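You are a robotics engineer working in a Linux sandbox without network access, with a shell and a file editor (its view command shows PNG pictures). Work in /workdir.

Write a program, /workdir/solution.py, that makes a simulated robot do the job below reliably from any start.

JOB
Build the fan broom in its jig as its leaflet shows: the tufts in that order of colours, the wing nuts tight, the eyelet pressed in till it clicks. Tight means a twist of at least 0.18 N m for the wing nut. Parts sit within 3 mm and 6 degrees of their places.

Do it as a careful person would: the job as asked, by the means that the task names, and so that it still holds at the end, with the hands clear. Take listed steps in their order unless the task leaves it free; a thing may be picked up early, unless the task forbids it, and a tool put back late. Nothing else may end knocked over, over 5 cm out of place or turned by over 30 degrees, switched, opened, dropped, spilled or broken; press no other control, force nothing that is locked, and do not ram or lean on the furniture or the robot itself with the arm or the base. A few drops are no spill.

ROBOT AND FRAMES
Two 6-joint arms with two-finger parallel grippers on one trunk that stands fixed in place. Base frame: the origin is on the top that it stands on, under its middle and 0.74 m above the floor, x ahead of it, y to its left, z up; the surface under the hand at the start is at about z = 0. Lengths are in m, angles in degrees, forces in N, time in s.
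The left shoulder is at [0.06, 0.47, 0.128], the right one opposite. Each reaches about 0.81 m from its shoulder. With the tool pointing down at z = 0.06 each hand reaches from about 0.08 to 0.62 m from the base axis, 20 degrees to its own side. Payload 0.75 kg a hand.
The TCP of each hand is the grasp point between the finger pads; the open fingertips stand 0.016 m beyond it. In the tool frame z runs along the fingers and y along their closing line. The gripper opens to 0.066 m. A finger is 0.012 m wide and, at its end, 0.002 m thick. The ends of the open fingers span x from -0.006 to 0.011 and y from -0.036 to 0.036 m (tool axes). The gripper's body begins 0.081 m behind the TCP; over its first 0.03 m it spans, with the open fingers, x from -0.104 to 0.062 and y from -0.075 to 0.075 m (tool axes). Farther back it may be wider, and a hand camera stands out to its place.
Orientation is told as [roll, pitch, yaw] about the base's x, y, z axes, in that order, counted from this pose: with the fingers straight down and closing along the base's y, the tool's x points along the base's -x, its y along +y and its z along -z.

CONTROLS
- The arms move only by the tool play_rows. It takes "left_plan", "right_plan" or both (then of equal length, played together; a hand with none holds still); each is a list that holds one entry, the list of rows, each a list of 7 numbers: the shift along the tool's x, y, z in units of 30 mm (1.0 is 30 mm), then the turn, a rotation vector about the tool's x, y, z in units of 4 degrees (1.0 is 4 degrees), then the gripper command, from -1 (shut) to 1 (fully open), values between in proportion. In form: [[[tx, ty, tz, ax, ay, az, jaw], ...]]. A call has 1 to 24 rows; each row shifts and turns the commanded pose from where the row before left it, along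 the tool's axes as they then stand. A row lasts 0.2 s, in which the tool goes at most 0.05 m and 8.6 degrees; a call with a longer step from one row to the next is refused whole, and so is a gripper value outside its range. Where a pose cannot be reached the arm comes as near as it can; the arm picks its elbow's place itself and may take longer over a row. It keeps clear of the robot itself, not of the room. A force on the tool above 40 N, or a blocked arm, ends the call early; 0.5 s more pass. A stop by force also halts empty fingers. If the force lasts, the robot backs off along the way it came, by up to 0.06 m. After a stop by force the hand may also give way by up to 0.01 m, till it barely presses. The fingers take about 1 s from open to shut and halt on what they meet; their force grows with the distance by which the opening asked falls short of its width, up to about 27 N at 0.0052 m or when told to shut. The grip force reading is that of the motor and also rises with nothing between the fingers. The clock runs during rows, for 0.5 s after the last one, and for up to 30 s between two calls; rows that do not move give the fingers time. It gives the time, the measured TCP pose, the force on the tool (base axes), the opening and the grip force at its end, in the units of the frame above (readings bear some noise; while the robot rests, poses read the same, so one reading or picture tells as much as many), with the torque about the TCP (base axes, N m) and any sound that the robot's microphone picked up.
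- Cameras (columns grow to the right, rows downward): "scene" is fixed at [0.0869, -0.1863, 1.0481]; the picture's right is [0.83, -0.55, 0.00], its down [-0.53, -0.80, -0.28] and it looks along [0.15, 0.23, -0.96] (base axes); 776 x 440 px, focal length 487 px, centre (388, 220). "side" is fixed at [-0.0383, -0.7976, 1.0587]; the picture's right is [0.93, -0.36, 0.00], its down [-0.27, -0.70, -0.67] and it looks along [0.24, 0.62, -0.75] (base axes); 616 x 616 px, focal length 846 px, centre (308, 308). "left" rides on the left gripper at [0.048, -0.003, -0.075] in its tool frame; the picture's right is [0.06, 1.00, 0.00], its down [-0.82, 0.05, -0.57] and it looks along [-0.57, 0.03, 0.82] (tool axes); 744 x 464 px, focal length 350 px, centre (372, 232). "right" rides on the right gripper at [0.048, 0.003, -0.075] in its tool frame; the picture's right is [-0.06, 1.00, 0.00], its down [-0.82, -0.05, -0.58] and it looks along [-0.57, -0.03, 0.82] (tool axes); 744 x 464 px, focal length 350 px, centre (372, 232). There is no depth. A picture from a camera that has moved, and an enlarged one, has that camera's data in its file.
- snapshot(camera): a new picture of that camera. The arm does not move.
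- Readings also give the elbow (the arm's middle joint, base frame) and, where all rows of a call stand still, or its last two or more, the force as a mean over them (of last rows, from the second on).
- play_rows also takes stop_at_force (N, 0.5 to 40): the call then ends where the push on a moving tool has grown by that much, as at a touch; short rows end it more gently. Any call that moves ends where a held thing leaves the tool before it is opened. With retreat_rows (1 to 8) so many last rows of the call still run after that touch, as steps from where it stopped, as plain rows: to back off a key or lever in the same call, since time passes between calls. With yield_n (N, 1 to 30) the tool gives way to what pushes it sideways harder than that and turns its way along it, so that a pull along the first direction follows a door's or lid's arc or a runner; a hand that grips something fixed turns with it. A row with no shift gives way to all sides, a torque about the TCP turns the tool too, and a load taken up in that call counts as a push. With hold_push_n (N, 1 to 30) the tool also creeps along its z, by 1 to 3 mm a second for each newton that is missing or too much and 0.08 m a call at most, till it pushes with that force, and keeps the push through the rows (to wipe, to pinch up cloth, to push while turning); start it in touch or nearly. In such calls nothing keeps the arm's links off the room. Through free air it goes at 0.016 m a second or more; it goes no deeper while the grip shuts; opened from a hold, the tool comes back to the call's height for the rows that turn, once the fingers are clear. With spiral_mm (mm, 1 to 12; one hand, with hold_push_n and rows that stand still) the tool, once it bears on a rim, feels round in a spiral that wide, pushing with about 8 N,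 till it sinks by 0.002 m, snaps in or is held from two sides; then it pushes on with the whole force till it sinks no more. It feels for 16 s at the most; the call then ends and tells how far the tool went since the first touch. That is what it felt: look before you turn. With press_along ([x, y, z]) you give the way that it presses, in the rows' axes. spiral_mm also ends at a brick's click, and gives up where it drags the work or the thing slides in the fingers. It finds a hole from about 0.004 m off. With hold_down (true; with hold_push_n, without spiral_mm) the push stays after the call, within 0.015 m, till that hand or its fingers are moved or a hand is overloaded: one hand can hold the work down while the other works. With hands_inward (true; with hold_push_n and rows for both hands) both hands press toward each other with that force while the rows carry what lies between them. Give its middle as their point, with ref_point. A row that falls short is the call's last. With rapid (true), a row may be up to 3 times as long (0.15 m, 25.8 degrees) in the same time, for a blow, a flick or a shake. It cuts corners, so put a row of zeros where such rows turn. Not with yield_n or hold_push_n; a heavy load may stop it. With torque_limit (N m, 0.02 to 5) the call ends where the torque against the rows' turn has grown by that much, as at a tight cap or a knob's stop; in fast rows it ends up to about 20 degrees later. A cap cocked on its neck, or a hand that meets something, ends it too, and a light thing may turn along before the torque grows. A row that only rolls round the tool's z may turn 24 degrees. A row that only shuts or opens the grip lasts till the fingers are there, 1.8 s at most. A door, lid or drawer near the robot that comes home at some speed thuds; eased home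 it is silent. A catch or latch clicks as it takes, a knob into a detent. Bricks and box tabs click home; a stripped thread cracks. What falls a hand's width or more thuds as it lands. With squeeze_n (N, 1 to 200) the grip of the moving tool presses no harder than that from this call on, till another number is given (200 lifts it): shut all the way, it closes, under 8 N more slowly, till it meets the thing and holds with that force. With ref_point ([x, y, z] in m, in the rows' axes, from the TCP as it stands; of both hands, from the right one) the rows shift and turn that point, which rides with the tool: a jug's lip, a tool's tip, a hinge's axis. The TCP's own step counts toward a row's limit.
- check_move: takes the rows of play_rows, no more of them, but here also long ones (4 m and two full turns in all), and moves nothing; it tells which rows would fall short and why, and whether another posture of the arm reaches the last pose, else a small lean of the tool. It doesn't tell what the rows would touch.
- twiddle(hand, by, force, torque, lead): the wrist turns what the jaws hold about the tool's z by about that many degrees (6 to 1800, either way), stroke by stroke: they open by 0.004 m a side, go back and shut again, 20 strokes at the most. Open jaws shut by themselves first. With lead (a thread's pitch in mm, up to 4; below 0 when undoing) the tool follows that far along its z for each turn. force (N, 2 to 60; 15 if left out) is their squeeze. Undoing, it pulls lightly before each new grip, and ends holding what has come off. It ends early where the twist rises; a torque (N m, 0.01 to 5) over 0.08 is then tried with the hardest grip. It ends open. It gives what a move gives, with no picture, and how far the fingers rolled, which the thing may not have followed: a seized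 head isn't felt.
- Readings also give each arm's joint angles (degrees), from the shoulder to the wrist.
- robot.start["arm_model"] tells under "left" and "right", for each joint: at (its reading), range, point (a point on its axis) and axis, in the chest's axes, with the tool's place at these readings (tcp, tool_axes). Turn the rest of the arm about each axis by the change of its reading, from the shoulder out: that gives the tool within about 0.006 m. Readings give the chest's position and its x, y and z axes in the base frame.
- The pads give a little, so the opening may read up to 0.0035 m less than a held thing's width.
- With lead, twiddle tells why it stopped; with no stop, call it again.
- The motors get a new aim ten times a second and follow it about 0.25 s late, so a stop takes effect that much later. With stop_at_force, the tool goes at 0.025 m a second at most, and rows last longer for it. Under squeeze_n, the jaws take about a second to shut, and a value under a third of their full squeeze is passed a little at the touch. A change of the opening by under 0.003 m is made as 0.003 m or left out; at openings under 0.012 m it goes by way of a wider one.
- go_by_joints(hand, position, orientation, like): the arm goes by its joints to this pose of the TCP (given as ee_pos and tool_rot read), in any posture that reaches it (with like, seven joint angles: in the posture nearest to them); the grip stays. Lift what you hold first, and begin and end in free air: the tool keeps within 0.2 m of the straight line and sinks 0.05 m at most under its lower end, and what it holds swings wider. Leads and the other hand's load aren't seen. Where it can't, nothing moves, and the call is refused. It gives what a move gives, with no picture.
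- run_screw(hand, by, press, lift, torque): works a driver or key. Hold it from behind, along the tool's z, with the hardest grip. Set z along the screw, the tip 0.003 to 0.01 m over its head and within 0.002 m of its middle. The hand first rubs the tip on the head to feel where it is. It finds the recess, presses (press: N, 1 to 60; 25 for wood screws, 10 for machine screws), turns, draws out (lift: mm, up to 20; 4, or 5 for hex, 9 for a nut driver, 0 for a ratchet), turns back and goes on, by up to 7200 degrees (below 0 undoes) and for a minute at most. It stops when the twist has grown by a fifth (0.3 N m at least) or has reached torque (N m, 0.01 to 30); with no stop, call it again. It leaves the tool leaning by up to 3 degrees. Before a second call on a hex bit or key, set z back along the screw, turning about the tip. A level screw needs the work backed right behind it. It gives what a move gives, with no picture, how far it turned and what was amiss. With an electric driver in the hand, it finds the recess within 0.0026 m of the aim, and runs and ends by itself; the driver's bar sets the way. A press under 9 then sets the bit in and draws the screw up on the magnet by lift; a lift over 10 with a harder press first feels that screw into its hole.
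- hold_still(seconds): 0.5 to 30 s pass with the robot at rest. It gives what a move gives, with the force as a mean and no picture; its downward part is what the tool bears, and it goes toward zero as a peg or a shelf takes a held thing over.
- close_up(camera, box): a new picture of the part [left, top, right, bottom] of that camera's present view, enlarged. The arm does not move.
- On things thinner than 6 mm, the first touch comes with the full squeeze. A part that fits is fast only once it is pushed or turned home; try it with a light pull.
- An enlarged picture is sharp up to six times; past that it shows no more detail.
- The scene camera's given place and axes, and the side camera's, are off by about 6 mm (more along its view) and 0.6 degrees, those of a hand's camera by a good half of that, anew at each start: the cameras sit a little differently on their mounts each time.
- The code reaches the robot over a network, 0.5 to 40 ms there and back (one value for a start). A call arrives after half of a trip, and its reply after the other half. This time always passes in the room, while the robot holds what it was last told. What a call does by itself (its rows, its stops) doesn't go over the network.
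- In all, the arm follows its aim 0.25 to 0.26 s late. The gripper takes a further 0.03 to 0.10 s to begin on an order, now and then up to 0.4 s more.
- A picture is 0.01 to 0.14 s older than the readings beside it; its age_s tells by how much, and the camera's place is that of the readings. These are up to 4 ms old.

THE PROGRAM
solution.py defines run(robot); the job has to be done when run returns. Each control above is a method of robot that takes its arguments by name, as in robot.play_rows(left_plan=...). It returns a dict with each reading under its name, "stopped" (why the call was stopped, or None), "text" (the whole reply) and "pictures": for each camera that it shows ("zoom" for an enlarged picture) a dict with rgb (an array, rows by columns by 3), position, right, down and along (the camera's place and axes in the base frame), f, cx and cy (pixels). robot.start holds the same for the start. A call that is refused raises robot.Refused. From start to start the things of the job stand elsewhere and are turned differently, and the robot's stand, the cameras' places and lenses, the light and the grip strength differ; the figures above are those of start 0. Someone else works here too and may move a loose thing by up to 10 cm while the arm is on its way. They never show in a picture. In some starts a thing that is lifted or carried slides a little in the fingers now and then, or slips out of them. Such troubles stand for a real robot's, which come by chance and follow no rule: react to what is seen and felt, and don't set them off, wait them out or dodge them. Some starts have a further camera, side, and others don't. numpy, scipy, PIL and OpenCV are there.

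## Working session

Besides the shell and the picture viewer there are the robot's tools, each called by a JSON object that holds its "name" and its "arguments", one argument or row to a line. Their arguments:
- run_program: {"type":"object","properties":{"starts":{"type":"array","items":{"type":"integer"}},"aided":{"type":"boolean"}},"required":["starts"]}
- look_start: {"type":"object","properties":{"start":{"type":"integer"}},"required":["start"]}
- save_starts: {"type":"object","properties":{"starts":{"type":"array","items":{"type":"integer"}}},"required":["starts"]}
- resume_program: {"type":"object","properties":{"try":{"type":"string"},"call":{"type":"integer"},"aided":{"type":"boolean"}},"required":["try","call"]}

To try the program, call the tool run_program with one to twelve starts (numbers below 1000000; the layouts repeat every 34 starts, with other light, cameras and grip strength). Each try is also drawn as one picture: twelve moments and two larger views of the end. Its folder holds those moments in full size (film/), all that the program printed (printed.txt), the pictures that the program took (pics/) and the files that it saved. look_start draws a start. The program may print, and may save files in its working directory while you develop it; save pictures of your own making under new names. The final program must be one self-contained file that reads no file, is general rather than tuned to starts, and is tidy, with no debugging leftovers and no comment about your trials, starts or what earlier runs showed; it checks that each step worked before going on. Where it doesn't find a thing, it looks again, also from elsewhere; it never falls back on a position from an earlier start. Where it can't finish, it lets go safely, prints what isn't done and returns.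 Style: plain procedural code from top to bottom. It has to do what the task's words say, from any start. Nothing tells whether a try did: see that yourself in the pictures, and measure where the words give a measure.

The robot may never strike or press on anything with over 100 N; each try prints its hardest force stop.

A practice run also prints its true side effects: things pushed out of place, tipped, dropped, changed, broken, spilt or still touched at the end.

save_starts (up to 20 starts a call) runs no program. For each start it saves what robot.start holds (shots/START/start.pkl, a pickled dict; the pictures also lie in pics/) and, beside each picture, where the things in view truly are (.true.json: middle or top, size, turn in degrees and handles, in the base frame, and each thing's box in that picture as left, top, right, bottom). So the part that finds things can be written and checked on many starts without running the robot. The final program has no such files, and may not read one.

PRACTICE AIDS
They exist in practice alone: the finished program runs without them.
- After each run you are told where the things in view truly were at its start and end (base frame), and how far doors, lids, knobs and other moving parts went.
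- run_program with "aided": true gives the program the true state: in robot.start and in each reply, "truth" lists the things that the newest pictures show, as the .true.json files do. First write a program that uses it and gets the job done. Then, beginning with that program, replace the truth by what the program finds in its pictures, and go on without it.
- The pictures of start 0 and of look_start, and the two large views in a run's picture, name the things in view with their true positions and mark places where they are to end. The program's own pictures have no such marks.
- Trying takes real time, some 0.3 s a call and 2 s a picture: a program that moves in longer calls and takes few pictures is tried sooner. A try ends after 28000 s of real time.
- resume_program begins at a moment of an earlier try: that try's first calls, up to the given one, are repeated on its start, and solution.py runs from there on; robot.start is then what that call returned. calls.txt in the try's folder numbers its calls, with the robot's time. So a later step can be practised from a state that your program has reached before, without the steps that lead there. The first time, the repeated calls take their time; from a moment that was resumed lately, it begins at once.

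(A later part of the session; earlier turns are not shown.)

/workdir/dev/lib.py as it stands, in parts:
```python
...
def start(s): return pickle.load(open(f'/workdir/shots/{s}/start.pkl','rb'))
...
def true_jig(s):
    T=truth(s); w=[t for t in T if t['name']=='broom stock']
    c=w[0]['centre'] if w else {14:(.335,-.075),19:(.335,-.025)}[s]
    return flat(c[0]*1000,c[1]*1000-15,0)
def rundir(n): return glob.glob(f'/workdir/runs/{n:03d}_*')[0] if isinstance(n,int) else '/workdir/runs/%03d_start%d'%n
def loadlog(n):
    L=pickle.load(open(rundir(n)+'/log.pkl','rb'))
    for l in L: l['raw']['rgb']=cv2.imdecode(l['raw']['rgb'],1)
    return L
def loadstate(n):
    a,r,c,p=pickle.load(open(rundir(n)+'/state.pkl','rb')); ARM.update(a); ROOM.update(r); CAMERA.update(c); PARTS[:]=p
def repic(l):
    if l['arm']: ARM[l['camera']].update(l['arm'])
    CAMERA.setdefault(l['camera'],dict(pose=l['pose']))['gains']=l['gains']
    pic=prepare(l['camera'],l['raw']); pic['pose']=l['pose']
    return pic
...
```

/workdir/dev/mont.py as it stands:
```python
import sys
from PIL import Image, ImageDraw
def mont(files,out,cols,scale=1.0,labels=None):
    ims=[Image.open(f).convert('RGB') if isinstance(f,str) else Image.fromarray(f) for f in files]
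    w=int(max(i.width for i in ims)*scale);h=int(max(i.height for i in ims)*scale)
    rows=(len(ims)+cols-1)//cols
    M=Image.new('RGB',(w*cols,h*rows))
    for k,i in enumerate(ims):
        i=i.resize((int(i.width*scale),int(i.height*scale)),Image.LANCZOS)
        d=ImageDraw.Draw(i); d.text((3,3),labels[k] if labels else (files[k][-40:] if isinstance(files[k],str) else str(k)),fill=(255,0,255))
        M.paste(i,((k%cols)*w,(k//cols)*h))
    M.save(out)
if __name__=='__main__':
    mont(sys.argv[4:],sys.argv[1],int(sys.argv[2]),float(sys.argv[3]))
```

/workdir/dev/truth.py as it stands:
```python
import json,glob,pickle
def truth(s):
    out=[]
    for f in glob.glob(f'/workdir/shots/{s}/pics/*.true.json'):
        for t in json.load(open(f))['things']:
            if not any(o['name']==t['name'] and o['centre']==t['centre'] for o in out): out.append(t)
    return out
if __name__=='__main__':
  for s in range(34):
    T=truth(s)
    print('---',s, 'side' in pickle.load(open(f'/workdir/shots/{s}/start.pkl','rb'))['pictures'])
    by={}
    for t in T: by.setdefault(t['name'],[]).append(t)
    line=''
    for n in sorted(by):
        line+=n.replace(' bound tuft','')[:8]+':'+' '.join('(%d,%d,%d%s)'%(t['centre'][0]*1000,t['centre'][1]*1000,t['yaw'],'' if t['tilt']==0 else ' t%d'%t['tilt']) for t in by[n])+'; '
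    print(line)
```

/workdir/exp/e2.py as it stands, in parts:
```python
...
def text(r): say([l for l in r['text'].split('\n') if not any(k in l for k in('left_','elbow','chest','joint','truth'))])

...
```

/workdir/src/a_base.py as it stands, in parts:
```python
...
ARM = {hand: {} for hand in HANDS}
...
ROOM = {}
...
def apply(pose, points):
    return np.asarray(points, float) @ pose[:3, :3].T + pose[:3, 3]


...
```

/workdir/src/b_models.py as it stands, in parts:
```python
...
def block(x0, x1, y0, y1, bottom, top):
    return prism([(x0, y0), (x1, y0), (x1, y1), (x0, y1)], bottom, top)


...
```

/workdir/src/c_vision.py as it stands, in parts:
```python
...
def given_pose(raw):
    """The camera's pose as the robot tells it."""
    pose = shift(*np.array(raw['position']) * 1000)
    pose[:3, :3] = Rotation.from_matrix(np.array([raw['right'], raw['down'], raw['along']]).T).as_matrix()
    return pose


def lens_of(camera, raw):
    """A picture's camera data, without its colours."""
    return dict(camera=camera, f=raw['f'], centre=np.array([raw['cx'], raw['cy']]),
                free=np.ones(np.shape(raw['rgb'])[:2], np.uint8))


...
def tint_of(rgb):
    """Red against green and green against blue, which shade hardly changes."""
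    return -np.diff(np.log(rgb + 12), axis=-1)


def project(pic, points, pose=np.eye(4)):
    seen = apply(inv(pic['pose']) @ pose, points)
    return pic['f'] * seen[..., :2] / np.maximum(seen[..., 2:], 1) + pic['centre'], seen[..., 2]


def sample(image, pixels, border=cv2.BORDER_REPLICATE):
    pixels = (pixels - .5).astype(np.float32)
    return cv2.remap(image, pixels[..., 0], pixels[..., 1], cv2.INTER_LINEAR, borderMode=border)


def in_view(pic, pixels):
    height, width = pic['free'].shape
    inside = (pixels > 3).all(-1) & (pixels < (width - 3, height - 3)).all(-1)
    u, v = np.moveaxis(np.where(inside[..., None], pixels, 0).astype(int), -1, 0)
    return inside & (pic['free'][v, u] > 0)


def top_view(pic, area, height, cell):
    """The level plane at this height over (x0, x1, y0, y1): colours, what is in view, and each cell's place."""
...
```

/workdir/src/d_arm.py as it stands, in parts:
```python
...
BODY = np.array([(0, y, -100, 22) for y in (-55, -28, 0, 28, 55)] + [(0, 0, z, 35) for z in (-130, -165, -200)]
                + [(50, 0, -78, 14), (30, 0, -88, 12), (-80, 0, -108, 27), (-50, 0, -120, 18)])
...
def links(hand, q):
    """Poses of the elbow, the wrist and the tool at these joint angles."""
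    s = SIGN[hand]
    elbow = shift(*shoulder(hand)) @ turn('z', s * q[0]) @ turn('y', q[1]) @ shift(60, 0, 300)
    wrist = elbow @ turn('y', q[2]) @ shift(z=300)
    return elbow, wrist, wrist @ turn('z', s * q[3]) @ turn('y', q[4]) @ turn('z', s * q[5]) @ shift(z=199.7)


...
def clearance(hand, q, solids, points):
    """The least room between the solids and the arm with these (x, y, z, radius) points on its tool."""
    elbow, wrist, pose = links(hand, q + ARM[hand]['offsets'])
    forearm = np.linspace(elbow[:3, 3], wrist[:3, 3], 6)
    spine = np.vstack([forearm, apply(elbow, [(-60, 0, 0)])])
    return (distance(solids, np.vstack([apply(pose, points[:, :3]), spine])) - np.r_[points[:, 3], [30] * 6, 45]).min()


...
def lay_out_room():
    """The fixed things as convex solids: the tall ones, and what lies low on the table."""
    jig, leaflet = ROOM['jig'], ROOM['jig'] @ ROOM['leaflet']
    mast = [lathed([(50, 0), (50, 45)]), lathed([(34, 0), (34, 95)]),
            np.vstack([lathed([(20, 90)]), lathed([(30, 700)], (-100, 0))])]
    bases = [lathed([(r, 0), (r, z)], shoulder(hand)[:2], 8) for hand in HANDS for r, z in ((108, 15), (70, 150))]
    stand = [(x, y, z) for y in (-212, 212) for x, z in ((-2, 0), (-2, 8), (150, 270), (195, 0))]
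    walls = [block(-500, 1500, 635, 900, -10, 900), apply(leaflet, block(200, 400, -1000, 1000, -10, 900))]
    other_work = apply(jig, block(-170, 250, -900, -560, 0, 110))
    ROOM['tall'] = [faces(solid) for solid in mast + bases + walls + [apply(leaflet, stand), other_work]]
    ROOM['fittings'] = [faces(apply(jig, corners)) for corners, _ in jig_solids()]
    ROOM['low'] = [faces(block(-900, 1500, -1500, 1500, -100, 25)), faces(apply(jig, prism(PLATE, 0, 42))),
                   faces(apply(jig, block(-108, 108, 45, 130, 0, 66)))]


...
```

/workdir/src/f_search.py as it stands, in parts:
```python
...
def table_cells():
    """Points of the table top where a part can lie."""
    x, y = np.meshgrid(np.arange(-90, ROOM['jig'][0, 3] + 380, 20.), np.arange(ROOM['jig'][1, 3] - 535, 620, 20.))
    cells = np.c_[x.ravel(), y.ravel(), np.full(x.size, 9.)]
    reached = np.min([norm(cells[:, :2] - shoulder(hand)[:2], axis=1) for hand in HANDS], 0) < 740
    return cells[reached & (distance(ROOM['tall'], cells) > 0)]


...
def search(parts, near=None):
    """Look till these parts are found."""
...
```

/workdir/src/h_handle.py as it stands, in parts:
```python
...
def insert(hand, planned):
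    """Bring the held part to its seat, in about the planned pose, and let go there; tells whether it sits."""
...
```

View /workdir/viz/show.png

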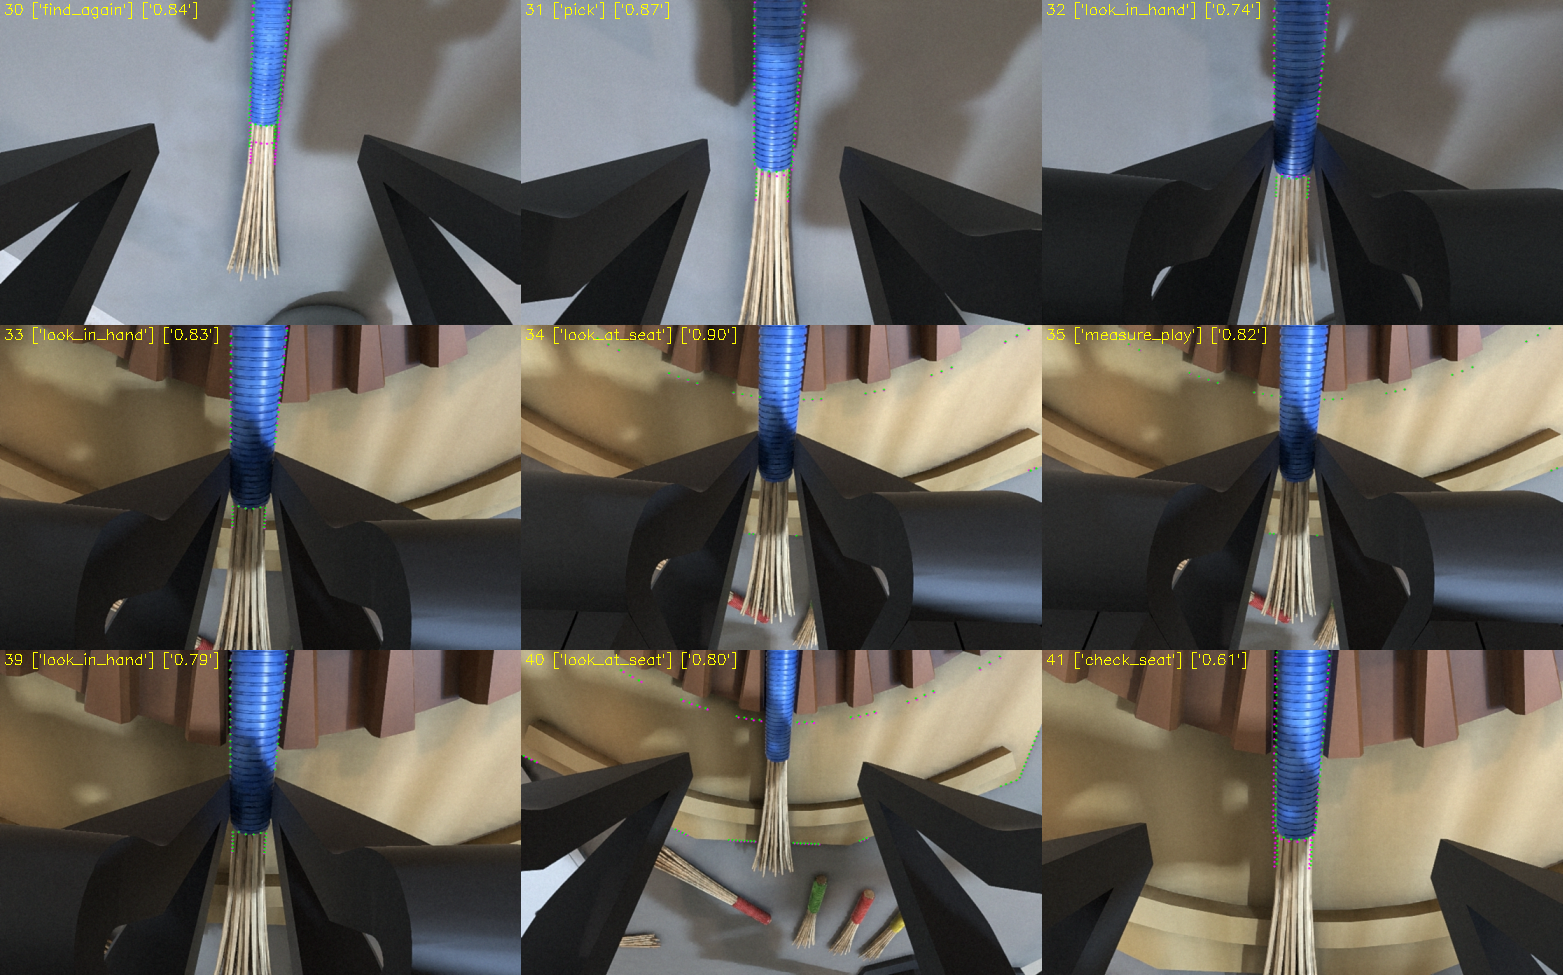

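```bash
cd /workdir/dev && python3 show.py 29 11 92 93 94 96 98 100 107 75 74 && cp ../viz/show.png ../viz/show1.png && python3 show.py 29 11 19 21 23
```

```text
(no output)
```

View /workdir/viz/show1.png

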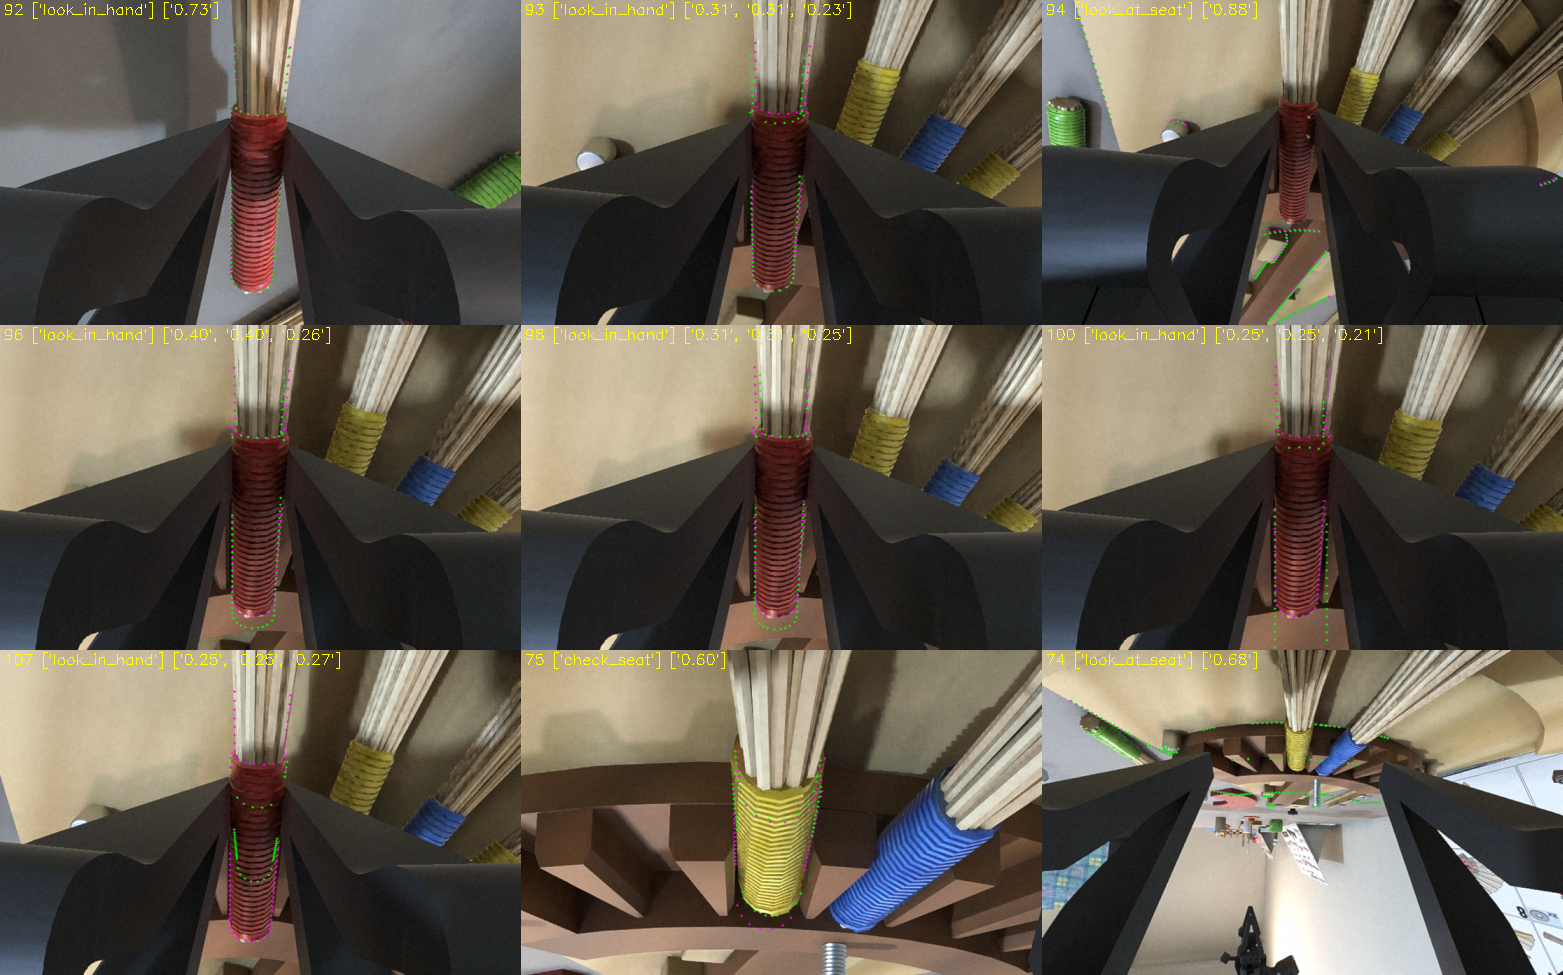

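View /workdir/runs/029_start11/film.png

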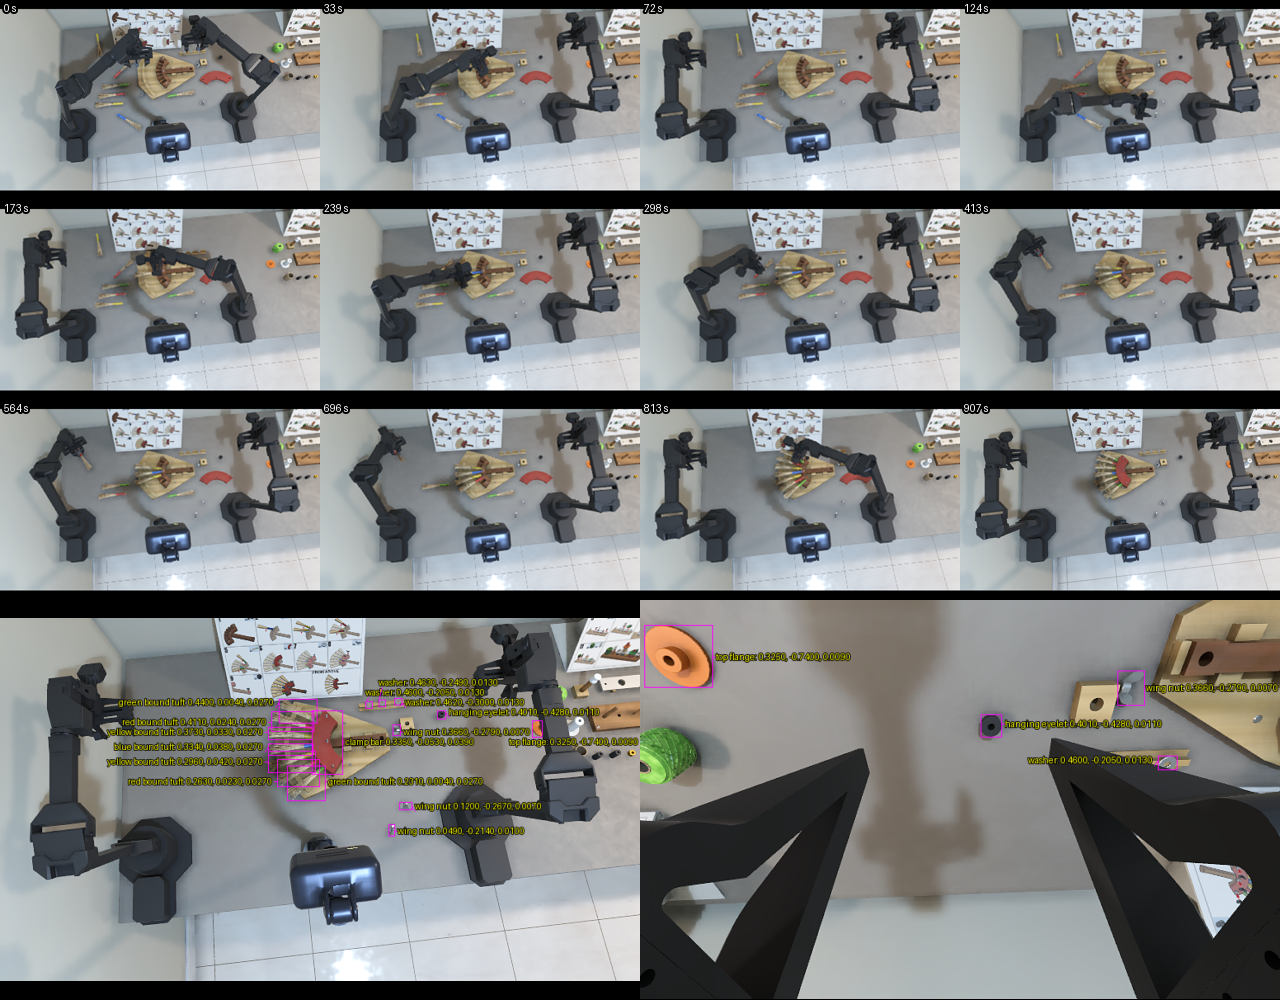

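```bash
cd /workdir && sed -n 97,235p runs/029_start11/log.txt | awk '{k=$1" "$2" "$3; if ($5=="look_in_hand") { if (k!=last) {if(best)print best; best=$0; b=$7; last=k; print "first:",$0} else if ($7>b) {b=$7; best=$0} } else { if(best)print best; best=""; print } }' | cut -c1-160; cd dev; python3 show.py 29 11 56 57 60 62 64 66 68 70 72
```

```text
[139 t192 p54] plan ===== yellow tuft ([628, 345, 7], 100, 0) left seat w13/24 lean 10,10 cost 2
[142 t200 p55]   fit find_again tuft 0.87 77 [-0.2  0.7 -1.4 -0.1 -0.8  1.5]
[142 t200 p55] find_again ([630, 346, 7], 97, 0)
[144 t201 p56]   fit pick tuft 0.80 72 [-0.   0.  -0.3  0.  -0.9 -0.1]
first: [150 t206 p57]   fit look_in_hand tuft 0.65 45 [-0.8  0.1 -0.1 -0.  -0.5 -0.9]
[150 t206 p57]   fit look_in_hand tuft 0.65 45 [-0.8  0.1 -0.1 -0.  -0.5 -0.9]
[150 t206 p57] pick True width 12.9
first: [153 t213 p58]   fit look_in_hand tuft 0.51 35 [-0.4  0.   0.8  0.1 -0.3 -0.2]
[153 t213 p58]   fit look_in_hand tuft 0.51 35 [-0.4  0.   0.8  0.1 -0.3 -0.2]
[154 t213 p59]   fit look_at_seat jig 0.83 150 [ 1.3 -0.4  1.3 -0.1 -0.   0. ]
[155 t213 p60]   fit measure_play jig 0.94 62 [ 0.9 -1.6  0.3 -0.  -0.  -0.1]
[155 t213 p60] measure_play [ 0.8 -1.6  0.3] -0.1
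first: [157 t215 p61]   fit look_in_hand tuft 0.51 35 [ 0.2 -0.1 -0.3  0.1  0.2  0. ]
[157 t215 p61]   fit look_in_hand tuft 0.51 35 [ 0.2 -0.1 -0.3  0.1  0.2  0. ]
[158 t215 p62]   fit look_at_seat jig 0.79 129 [-0.4  0.6 -1.   0.1  0.1 -0.1]
[158 t215 p62] line_up [-0.4 -0.9  1.3 -0.1 -0.1 -0.1]
first: [160 t216 p63]   fit look_in_hand tuft 0.46 32 [ 0.1  0.  -0.3  0.  -0.1  0.2]
[160 t216 p63]   fit look_in_hand tuft 0.70 7 [ 0.5 -0.   0.1  0.6 -1.4  1.2]
[160 t216 p63] lower False 9.0 [ -1.3   2.3 -25.8  33.7  -0.4  -1.2]
first: [165 t222 p64]   fit look_in_hand tuft 0.42 5 [-1.2  0.  -0.3  0.3  0.8  0.5]
[165 t222 p64]   fit look_in_hand tuft 0.58 7 [-1.1  0.3 -0.5 -0.3  2.6 -0.6]
[166 t222 p65]   fit look_at_seat jig 0.56 76 [ 1.   0.2  0.1 -0.1 -0.1 -0. ]
first: [172 t227 p66]   fit look_in_hand tuft 0.36 4 [-1.   0.  -0.2 -0.6  1.9 -1. ]
[172 t227 p66]   fit look_in_hand tuft 0.58 7 [ 0.3  0.3  0.1  0.1  4.5 -0.4]
[173 t227 p67]   fit look_at_seat jig 0.55 82 [-0.1 -0.  -0.5 -0.   0.  -0.1]
first: [182 t233 p68]   fit look_in_hand tuft 0.54 7 [-0.1  0.3  0.1 -0.   1.4 -0.5]
[182 t233 p68]   fit look_in_hand tuft 0.54 7 [-0.1  0.3  0.1 -0.   1.4 -0.5]
[183 t233 p69]   fit look_at_seat jig 0.49 76 [ 0.4  0.4  0.4  0.1 -0.  -0. ]
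[183 t233 p69] line_up [ 0.1 -0.7 -1.4  1.4  0.3  0.1]
first: [186 t235 p70]   fit look_in_hand tuft 0.64 9 [ 0.5  0.4  0.6  0.6 -4.8  0.2]
[186 t235 p70]   fit look_in_hand tuft 0.64 9 [ 0.5  0.4  0.6  0.6 -4.8  0.2]
[186 t235 p70] lower False 9.0 [ 0.2 -2.8  8.  -5.3  0.1 -0.9]
first: [193 t240 p71]   fit look_in_hand tuft 0.43 6 [ 0.4  0.2  0.1  0.3 -0.8  0.2]
[193 t240 p71]   fit look_in_hand tuft 0.43 6 [ 0.4  0.2  0.1  0.3 -0.8  0.2]
[194 t240 p72]   fit look_at_seat jig 0.53 80 [-0.5 -0.1 -0.2  0.1 -0.   0.1]
[194 t240 p72] line_up [ 0.3 -0.5  1.2 -1.   0.  -0.5]
first: [196 t242 p73]   fit look_in_hand tuft 0.57 8 [ 0.2 -0.  -0.4  0.3  0.3  0.5]
[196 t242 p73]   fit look_in_hand tuft 0.57 8 [ 0.2 -0.  -0.4  0.3  0.3  0.5]
[196 t242 p73] lower True 9.0 [-0.3  1.1 -1.5  0.4 -0.2 -0.7]
first: [199 t244 p74]   fit look_in_hand tuft 0.69 9 [-0.1 -0.3  0.1  0.2  1.8  0.7]
[199 t244 p74]   fit look_in_hand tuft 0.69 9 [-0.1 -0.3  0.1  0.2  1.8  0.7]
[199 t244 p74] lower True 0.5 [-0.  -2.3  0.2  1.5 -0.6 -0.6]
[204 t249 p75]   fit look_at_seat jig 0.68 180 [ 0.1 -0.2  0.1 -0.1 -0.1  0.3]
[205 t249 p76]   fit check_seat tuft 0.60 30 [ 0.5 -0.1 -2.   2.5  0.6  1.3]
[205 t249 p76] check_seat True [ 1.2 -0.2 -3.4  2.6  0.1  1.3] [([297, 42, 27], -77.0, 0, [0.02, 0.034])]
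```

View /workdir/viz/show.png

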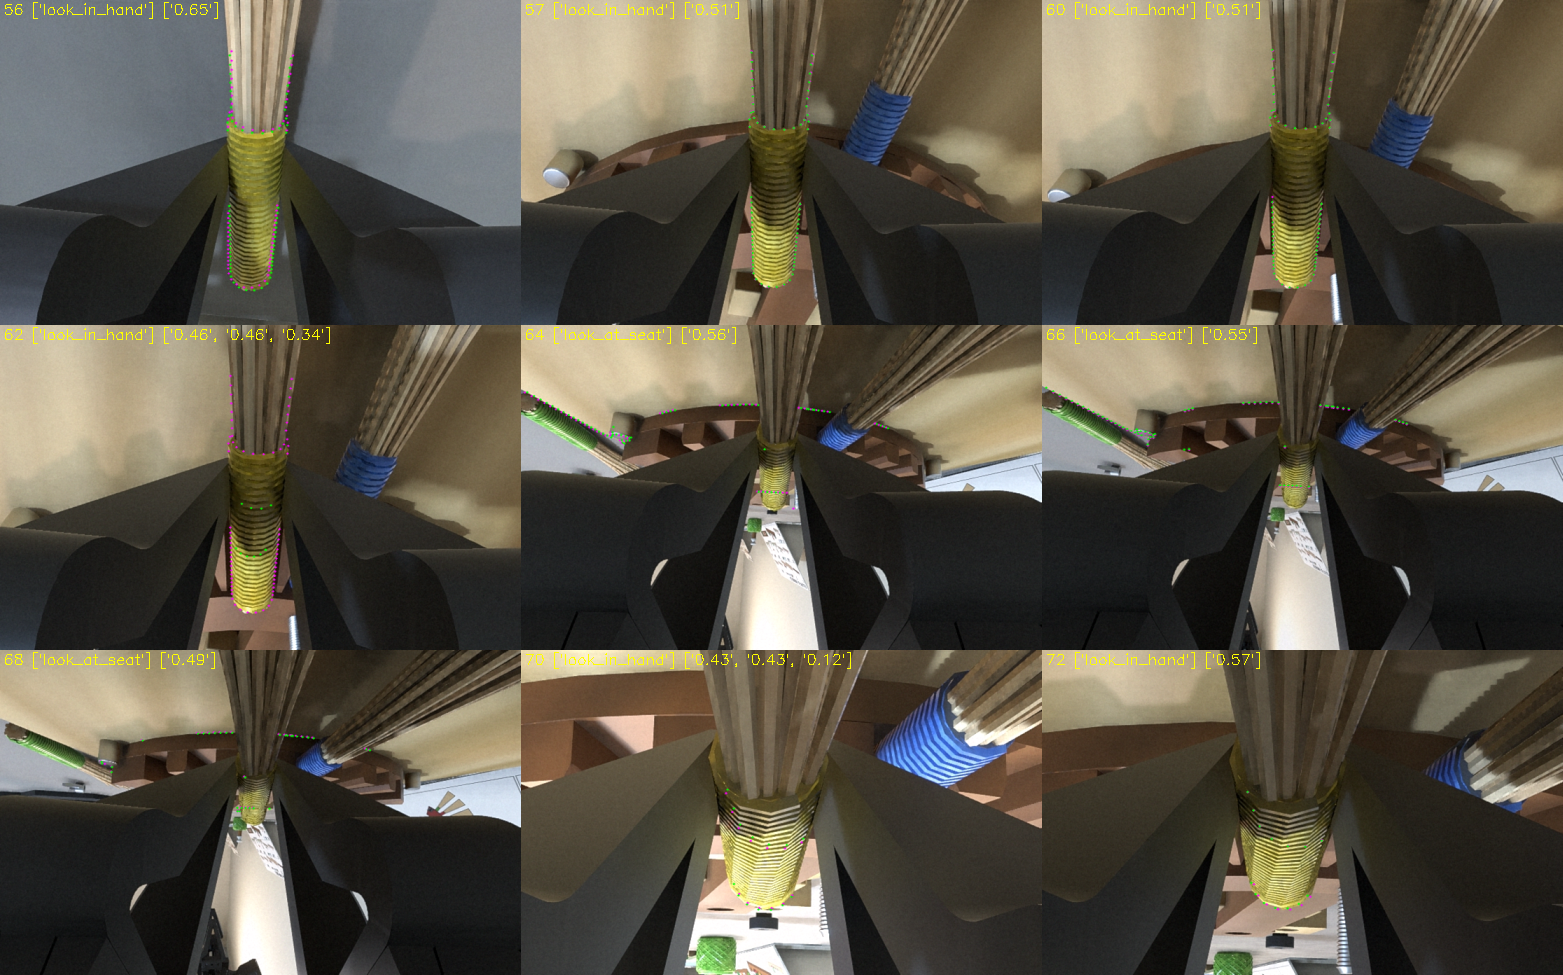

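```bash
cd /workdir/dev && cat > /tmp/a.py <<'EOF'
from lib import *
loadstate((29,11)); C=pickle.load(open(rundir((29,11))+'/calls.pkl','rb'))
for i in range(817,830):
    c=C[i]; q,s=c[2]['left']; e,w,t=links('left',q+ARM['left']['offsets'])
    print(i,c[0],q.round(),'elbow',e[:3,3].round(),'back',apply(e,(-60,0,0)).round(),'tool',t[:3,3].round(),(c[4] or '')[:50],np.round(c[5]['left'][:3]), '%.0f'%clearance('left',q,ROOM['tall'],BODY))
print(ARM['left']['offsets'],ROOM['jig'][:2,3])
EOF
PYTHONPATH=. python3 /tmp/a.py; grep -l "upper arm" ../runs/*/calls.txt ../runs/*/printed.txt ../runs/*/log.txt 2>/dev/null
```

```text
../runs/013_start8/printed.txt
../runs/029_start11/printed.txt
../runs/029_start11/log.txtTraceback (most recent call last):
  File "/tmp/a.py", line 1, in <module>
    from lib import *
  File "/workdir/dev/lib.py", line 3, in <module>
    for _f in sorted(glob.glob('/workdir/src/[a-y]_*.py')): exec(compile(open(_f).read(),_f,'exec'))
                                                            ~~~~^^^^^^^^^^^^^^^^^^^^^^^^^^^^^^^^^^^^
  File "/workdir/src/a_base.py", line 4, in <module>
    import cv2
ModuleNotFoundError: No module named 'cv2'
```

```bash
cd /workdir && ls runs/029_start11/film; tail -5 runs/029_start11/calls.txt | cut -c1-300; cat runs/029_start11/printed.txt | cut -c1-600
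```

```text
00_0s.png
01_33s.png
02_72s.png
03_124s.png
04_173s.png
05_239s.png
06_298s.png
07_413s.png
08_564s.png
09_696s.png
10_813s.png
11_907s.png
845 900.9 s play_rows
846 901.7 s go_by_joints
847 904.0 s play_rows
848 904.8 s go_by_joints
849 906.7 s play_rows
Not done: washer, washer, washer, nut, nut, nut, eyelet (the left arm was stopped: stopped in row 2 (left hand): the arm was blocked (upper arm on something outside); the commanded pose is now the measured one).
```

```bash
cd /workdir/dev && echo $PYTHONPATH; cat > /workdir/dev/py <<'EOF'
#!/bin/bash
# run a snippet with lib loaded
cd /workdir/dev; (echo "import sys; sys.path.insert(0,'/workdir/dev')"; echo "from lib import *"; cat) > /tmp/snip$$.py; OMP_NUM_THREADS=1 python3 /tmp/snip$$.py "$@"
EOF
chmod +x py; tail -n +2 /tmp/a.py | ./py
```

```text
817 snapshot [  0. -20. 105.  -0.  94.   0.] elbow [ 16. 469. 431.] back [-41. 469. 411.] tool [316. 467. 256.]  [0 0 0] 87
818 snapshot [  0. -20. 105.  -0.  94.   0.] elbow [ 16. 469. 431.] back [-41. 469. 411.] tool [316. 467. 256.]  [0 0 0] 87
819 play_rows [  0. -20. 105.  -0.  94.   0.] elbow [ 16. 469. 431.] back [-41. 469. 411.] tool [316. 467. 256.]  [ 1. -0. -0.] 87
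820 play_rows [ 33. -29. 139.  -1.  69. -13.] elbow [-20. 520. 419.] back [-65. 547. 390.] tool [221. 368. 118.] stopped in row 9 (left hand): the arm was blocked  [-3.  1. -4.] 43
821 go_by_joints [ 33. -29. 139.  -1.  69. -12.] elbow [-20. 520. 419.] back [-65. 547. 390.] tool [221. 369. 118.]  [ 5. -2. -3.] 43
822 play_rows [ 33. -29. 142.  -1.  67. -14.] elbow [-20. 520. 419.] back [-65. 547. 390.] tool [214. 372. 106.] stopped in row 3 (left hand): the arm was blocked  [10. -1. -2.] 43
823 go_by_joints [ 33. -29. 141.  -1.  67. -14.] elbow [-20. 520. 419.] back [-65. 547. 390.] tool [215. 371. 108.]  [ 6. -3. -1.] 43
824 play_rows [ 33. -29. 143.  -1.  66. -14.] elbow [-20. 520. 419.] back [-65. 547. 390.] tool [210. 375.  98.] stopped in row 3 (left hand): the arm was blocked  [ 2.  2. -4.] 43
825 go_by_joints [ 33. -29. 143.  -1.  66. -14.] elbow [-21. 520. 419.] back [-65. 547. 389.] tool [211. 375.  99.]  [ 3. -1. -4.] 43
826 play_rows [ 33. -29. 145.  -1.  65. -15.] elbow [-21. 520. 419.] back [-65. 547. 389.] tool [206. 377.  92.] stopped in row 2 (left hand): the arm was blocked  [ 2.  2. -4.] 43
827 go_by_joints [ 33. -29. 145.  -1.  65. -14.] elbow [-21. 520. 419.] back [-65. 548. 389.] tool [206. 377.  93.]  [ 8. -3. -3.] 42
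828 play_rows [ 33. -29. 146.  -1.  64. -15.] elbow [-20. 520. 419.] back [-65. 547. 390.] tool [202. 378.  86.] stopped in row 2 (left hand): the arm was blocked  [ 5.  0. -4.] 43
829 go_by_joints [ 33. -29. 146.  -1.  64. -15.] elbow [-20. 520. 419.] back [-65. 548. 390.] tool [202. 378.  87.]  [ 4. -3. -4.] 42
[-0.91  0.03 -0.19  1.83  0.87 -0.75] [ 335.51 -140.  ]
```

```bash
cd /workdir && grep -n -B2 -A2 "upper arm" runs/013_start8/printed.txt | cut -c1-400 | head -20; cd dev; ./py <<'EOF'
import glob
mont(['/workdir/runs/029_start11/film/11_907s.png','/workdir/shots/11/pics/000_side.png'],'/workdir/viz/a.png',2,1.1)
s=start(11); print(s['arm_model']['left'].keys()); print(s['arm_model']['left'])
EOF
```

```text
22-[63 t85 p19] TRUTH [('green ', [0.135, 0.081, 0.007], 62.0, 0, [0.0, 0.014]), ('red bo', [0.443, 0.274, 0.007], -90.0, 0, [0.0, 0.014]), ('yellow', [0.15, 0.321, 0.007], 90.0, 0, [0.0, 0.014]), ('blue b', [0.335, 0.043, 0.027], -90.0, 0, [0.02, 0.034]), ('yellow', [0.566, 0.254, 0.007], -94.0, 0, [0.0, 0.014]), ('red bo', [0.413, 0.14, 0.007], -5.0, 0, [0.0, 0.014]), ('green ', [0.259, 0.251, 0
23-[63 t85 p19] choose tuft (np.float64(1.9219231476155236), 'left') 0.0
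24:[64 t88 p19] STOP stopped in row 15 (left hand): the arm was blocked (upper arm on something outside); the commanded pose is now the measured one
25-[64 t88 p19] real 63 s, in calls 57 s
26-Traceback (most recent call last):
--
43-  File "solution.py", line 595, in travel
44-    raise Trouble(f'the {hand} arm was stopped: {reply["stopped"]}')
45:<run_path>.Trouble: the left arm was stopped: stopped in row 15 (left hand): the arm was blocked (upper arm on something outside); the commanded pose is now the measured one
dict_keys(['at', 'range', 'point', 'axis', 'slides', 'tcp', 'tool_axes'])
{'at': [61.0, 21.45, 0.0, 51.55, 0.0, 107.98, 60.71], 'range': [[-175.0, 175.0], [-104.0, 70.0], [0.0, 0.0], [2.0, 178.0], [-175.0, 175.0], [-105.0, 126.0], [-175.0, 175.0]], 'point': [[0.06, 0.47, -0.048], [0.06, 0.47, 0.0], [0.06, 0.47, 0.0], [0.1401, 0.3256, 0.2575], [0.2328, 0.1583, 0.3159], [0.2792, 0.0746, 0.3452], [0.2783, 0.0762, 0.2404]], 'axis': [[0.0, 0.0, -1.0], [0.8746, 0.4848, 0.0], [0.0, 0.0, 0.0], [0.8746, 0.4848, 0.0], [-0.4637, 0.8364, -0.2923], [0.8746, 0.4848, 0.0], [0.0083, -0.015, 0.9999]], 'slides': [False, False, False, False, False, False, False], 'tcp': [0.2776, 0.0776, 0.1455], 'tool_axes': [[-1.0, 0.0042, 0.0076], [0.0043, 0.9999, 0.015], [-0.0075, 0.015, -0.9999]]}
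```

View /workdir/viz/a.png

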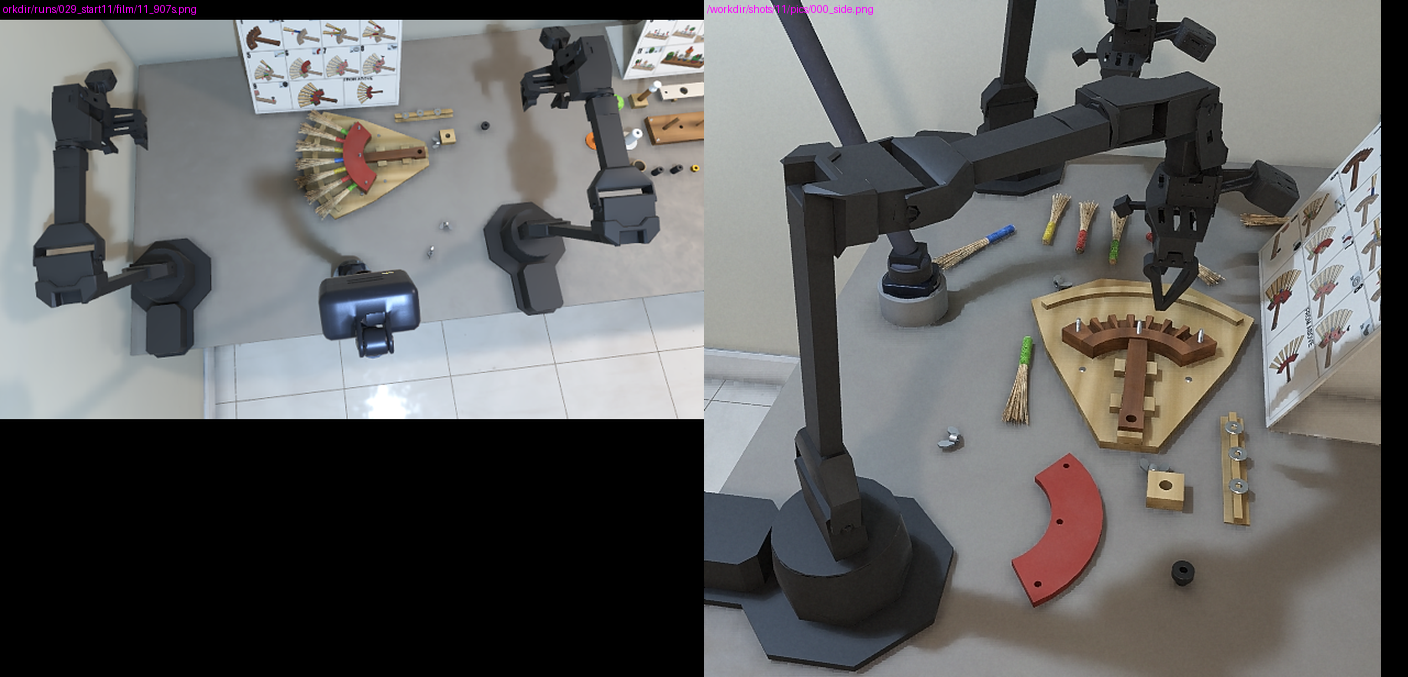

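```bash
cd /workdir/dev; ./py <<'EOF'
J={s:tuple(true_jig(s)[:2,3].round()) for s in range(34)}
by={}
for s,j in J.items(): by.setdefault(j,[]).append(s)
print(by)
ims=[];lab=[]
for j,ss in sorted(by.items(),key=lambda k:k[0][1]):
  n=0
  for s in ss:
    for cam in ('scene','side'):
        raw=start(s)['pictures'].get(cam)
        if raw is None or n>=2: continue
        pic=dict(lens_of(cam,raw),rgb=np.float32(raw['rgb']),pose=given_pose(raw))
        rgb,seen,pl=top_view(pic,(-150,850,400,860),0,3.5)
        if seen[55:90].mean()<.55: continue
        im=u8(rgb*seen[...,None]).copy()
        for y in (550,600,650,700,750,800): cv2.line(im,(0,int((y-400)/3.5)),(12,int((y-400)/3.5)),(255,0,0) if y%100==0 else (0,0,255))
        ims.append(im[::-1].copy()); lab.append('%d %s %s'%(s,cam,np.array(j))); n+=1
mont(ims,'/workdir/viz/a.png',4,1.3,lab)
EOF
```

```text
{(np.float64(335.0), np.float64(-40.0)): [0, 1, 19], (np.float64(385.0), np.float64(-90.0)): [2, 4, 5, 6, 7, 9, 10, 12, 15, 16, 22, 24, 25, 26, 31, 33], (np.float64(335.0), np.float64(-140.0)): [3, 8, 11, 13, 20, 23, 27, 28, 30, 32], (np.float64(335.0), np.float64(-90.0)): [14, 18], (np.float64(385.0), np.float64(-140.0)): [17, 21], (np.float64(385.0), np.float64(10.0)): [29]}
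```

View /workdir/viz/a.png

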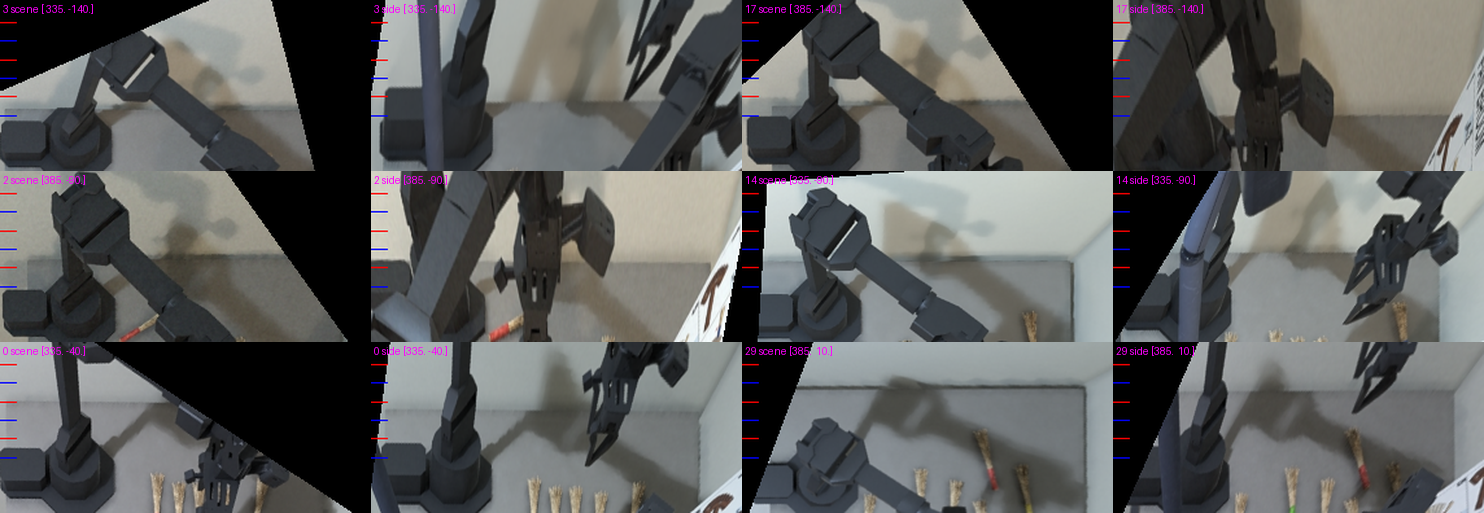

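```bash
cd /workdir && python3 - <<'EOF'
import re
def sub(f,a,b,n=1):
    s=open(f).read(); assert s.count(a)>=1,(f,a); open(f,'w').write(s.replace(a,b) if n==0 else s.replace(a,b,n))
sub('src/d_arm.py',"walls = [block(-500, 1500, 635, 900, -10, 900), apply(leaflet,","walls = [apply(jig, block(-900, 900, 718, 1000, -10, 900)), apply(leaflet,")
sub('src/f_search.py',"np.arange(ROOM['jig'][1, 3] - 535, 620, 20.))","ROOM['jig'][1, 3] + np.arange(-535, 710, 20.))")
EOF
cat > dev/sub.py <<'EOF'
def sub(f,a,b,n=1):
    f='/workdir/'+f; s=open(f).read(); assert s.count(a)>=1,(f,a); open(f,'w').write(s.replace(a,b) if n==0 else s.replace(a,b,n))
def redef(f,name,text):
    import re
    f='/workdir/'+f; s=open(f).read(); m=re.search(r'^def %s\(.*?(?=^\S|\Z)'%name,s,re.S|re.M); assert m,name
    body=m.group(0); tail=body[len(body.rstrip('\n')):]
    open(f,'w').write(s[:m.start()]+(text.strip('\n')+tail if text.strip() else '')+s[m.end():])
EOF
cat dev/plan.py; cd dev; ./py <<'EOF'
# tints of binding / straw / backgrounds in hand pictures
for run in ((29,11),(29,0)):
    loadstate(run); L=loadlog(run); acc={}
    for l in L:
        if not l['fits'] or l['fits'][0]['name'][0]!='tuft': continue
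        f=l['fits'][0]
        if f['share']<.5: continue
        pic=repic(l)
        for key,P in ((f['name'][1],[(x,y,np.sqrt(6.9**2-x*x)) for x in (-6,-5,0,5,6) for y in range(5,58,3)]),('straw',[(x,y,5) for x in (-3,0,3) for y in range(66,100,3)])):
            px=project(pic,np.array(P,float),f['pose'])[0]; ok=in_view(pic,px)
            if ok.any(): acc.setdefault(key,[]).append(tint_of(sample(cv2.blur(pic['rgb'],(3,3)),px[ok][None]))[0])
    for k,v in acc.items(): print(run,k,np.percentile(np.vstack(v),[5,25,50,75,95],axis=0).T.round(2).tolist())
EOF
```

```text
exec(open('/workdir/dev/lib.py').read())
JM=make_model(jig_solids(),3)
ORDER=((0,BLUE),(-1,YELLOW),(1,YELLOW),(-2,RED),(2,RED),(-3,GREEN),(3,GREEN))
LF=pickle.load(open('/workdir/dev/leaflets.pkl','rb'))
def offline(s):
    ROOM.update(jig=true_jig(s),leaflet=LF[s] if LF[s] is not None else shift(170,95),views=[],model=JM); lay_out_room()
    for hand in HANDS: ARM[hand].update(offsets=np.zeros(6),jaw=66.,width=66.,load=np.zeros((0,4)),part=None)
    T=sorted(true_parts(s),key=lambda p:p['pose'][0,3]); PARTS[:]=[]
    steps=[('tuft',c,turn('z',-12*slot)@shift(0,95,27),.5) for slot,c in ORDER]+[('clamp',None,shift(z=FAN_TOP),1.5)]+[('washer',None,shift(*st,CLAMP_TOP),5.5) for st in STUDS]+[('nut',None,shift(*st,51),0) for st in STUDS]+[('eyelet',None,shift(*EYE_HOLE,19.5),0)]
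    for k,c,seat,rel in steps:
        i=[i for i,p in enumerate(T) if (p['kind'],p['colour'])==(k,c)][0]; p=T.pop(i); p.update(seat=seat,rel=rel); PARTS.append(p)
def sim(part,aside=False):
    out=''; kind=part['kind']
    for k in range(1 if aside else 4):
        t=time.time()
        try: hand,hold,st,goal,final=plan(part,[ROOM['jig']@shift(z=part['rel'])@part['seat']@turn('z',a) for a in range(0,360,15 if kind in METAL else 360)],aside)
        except Trouble as e: return out+'FAIL(%s)%s%s'%(str(e)[:7],kind,where(part))
        c=ROOM['plan cost']; out+='%s%s%.0f'%('' if k else kind[0]+':',hand[0].upper() if final else hand[0],c)+('(%d,%d)'%(lean(st@hold['pose']),lean(goal@hold['pose'])) if c>22 else '')+('[%.0fs]'%(time.time()-t) if time.time()-t>15 else '')+('*' if hold['cost']>2.9 else '')
        if final: break
        part['pose']=flat(*goal[:2,3],heading(goal)) if kind=='nut' and lean(goal)<25 else goal
    if not aside: part['pose']=ROOM['jig']@part['seat']; part['done']=True
    return out if aside or c>7 or k>(kind=='nut') or hold['cost']>2.9 or (kind=='nut' and '(' in out) else '.'
def where(p): return middle_of(p)[:2].round().astype(int).tolist()
if __name__=='__main__':
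  for s in map(int,sys.argv[1:]):
    offline(s); o=[sim(p,True) for p in PARTS if is_in_the_way(p)]+['|']+[sim(p) for p in PARTS]
    print(s,' '.join(o),flush=True)
(29, 11) 6 [[-0.55, -0.44, -0.36, -0.28, -0.16], [-0.64, -0.55, -0.47, -0.4, -0.32]]
(29, 11) straw [[0.03, 0.07, 0.1, 0.14, 0.49], [0.06, 0.13, 0.16, 0.22, 0.27]]
(29, 11) 4 [[0.02, 0.04, 0.06, 0.1, 0.15], [0.25, 0.53, 0.65, 0.76, 0.93]]
(29, 11) 3 [[0.39, 0.56, 0.65, 0.73, 0.83], [-0.0, 0.02, 0.04, 0.07, 0.14]]
(29, 11) 5 [[-0.47, -0.37, -0.31, -0.26, -0.15], [0.44, 0.61, 0.7, 0.77, 0.89]]
(29, 0) 5 [[-0.46, -0.4, -0.35, -0.3, -0.21], [0.5, 0.63, 0.7, 0.76, 0.85]]
(29, 0) straw [[0.01, 0.09, 0.13, 0.15, 0.18], [0.08, 0.18, 0.22, 0.25, 0.27]]
(29, 0) 6 [[-0.51, -0.41, -0.32, -0.2, -0.04], [-0.61, -0.51, -0.44, -0.37, -0.26]]
(29, 0) 4 [[0.04, 0.08, 0.11, 0.13, 0.16], [0.46, 0.64, 0.75, 0.85, 1.02]]
(29, 0) 3 [[0.44, 0.61, 0.69, 0.76, 0.86], [0.02, 0.05, 0.07, 0.1, 0.16]]
```

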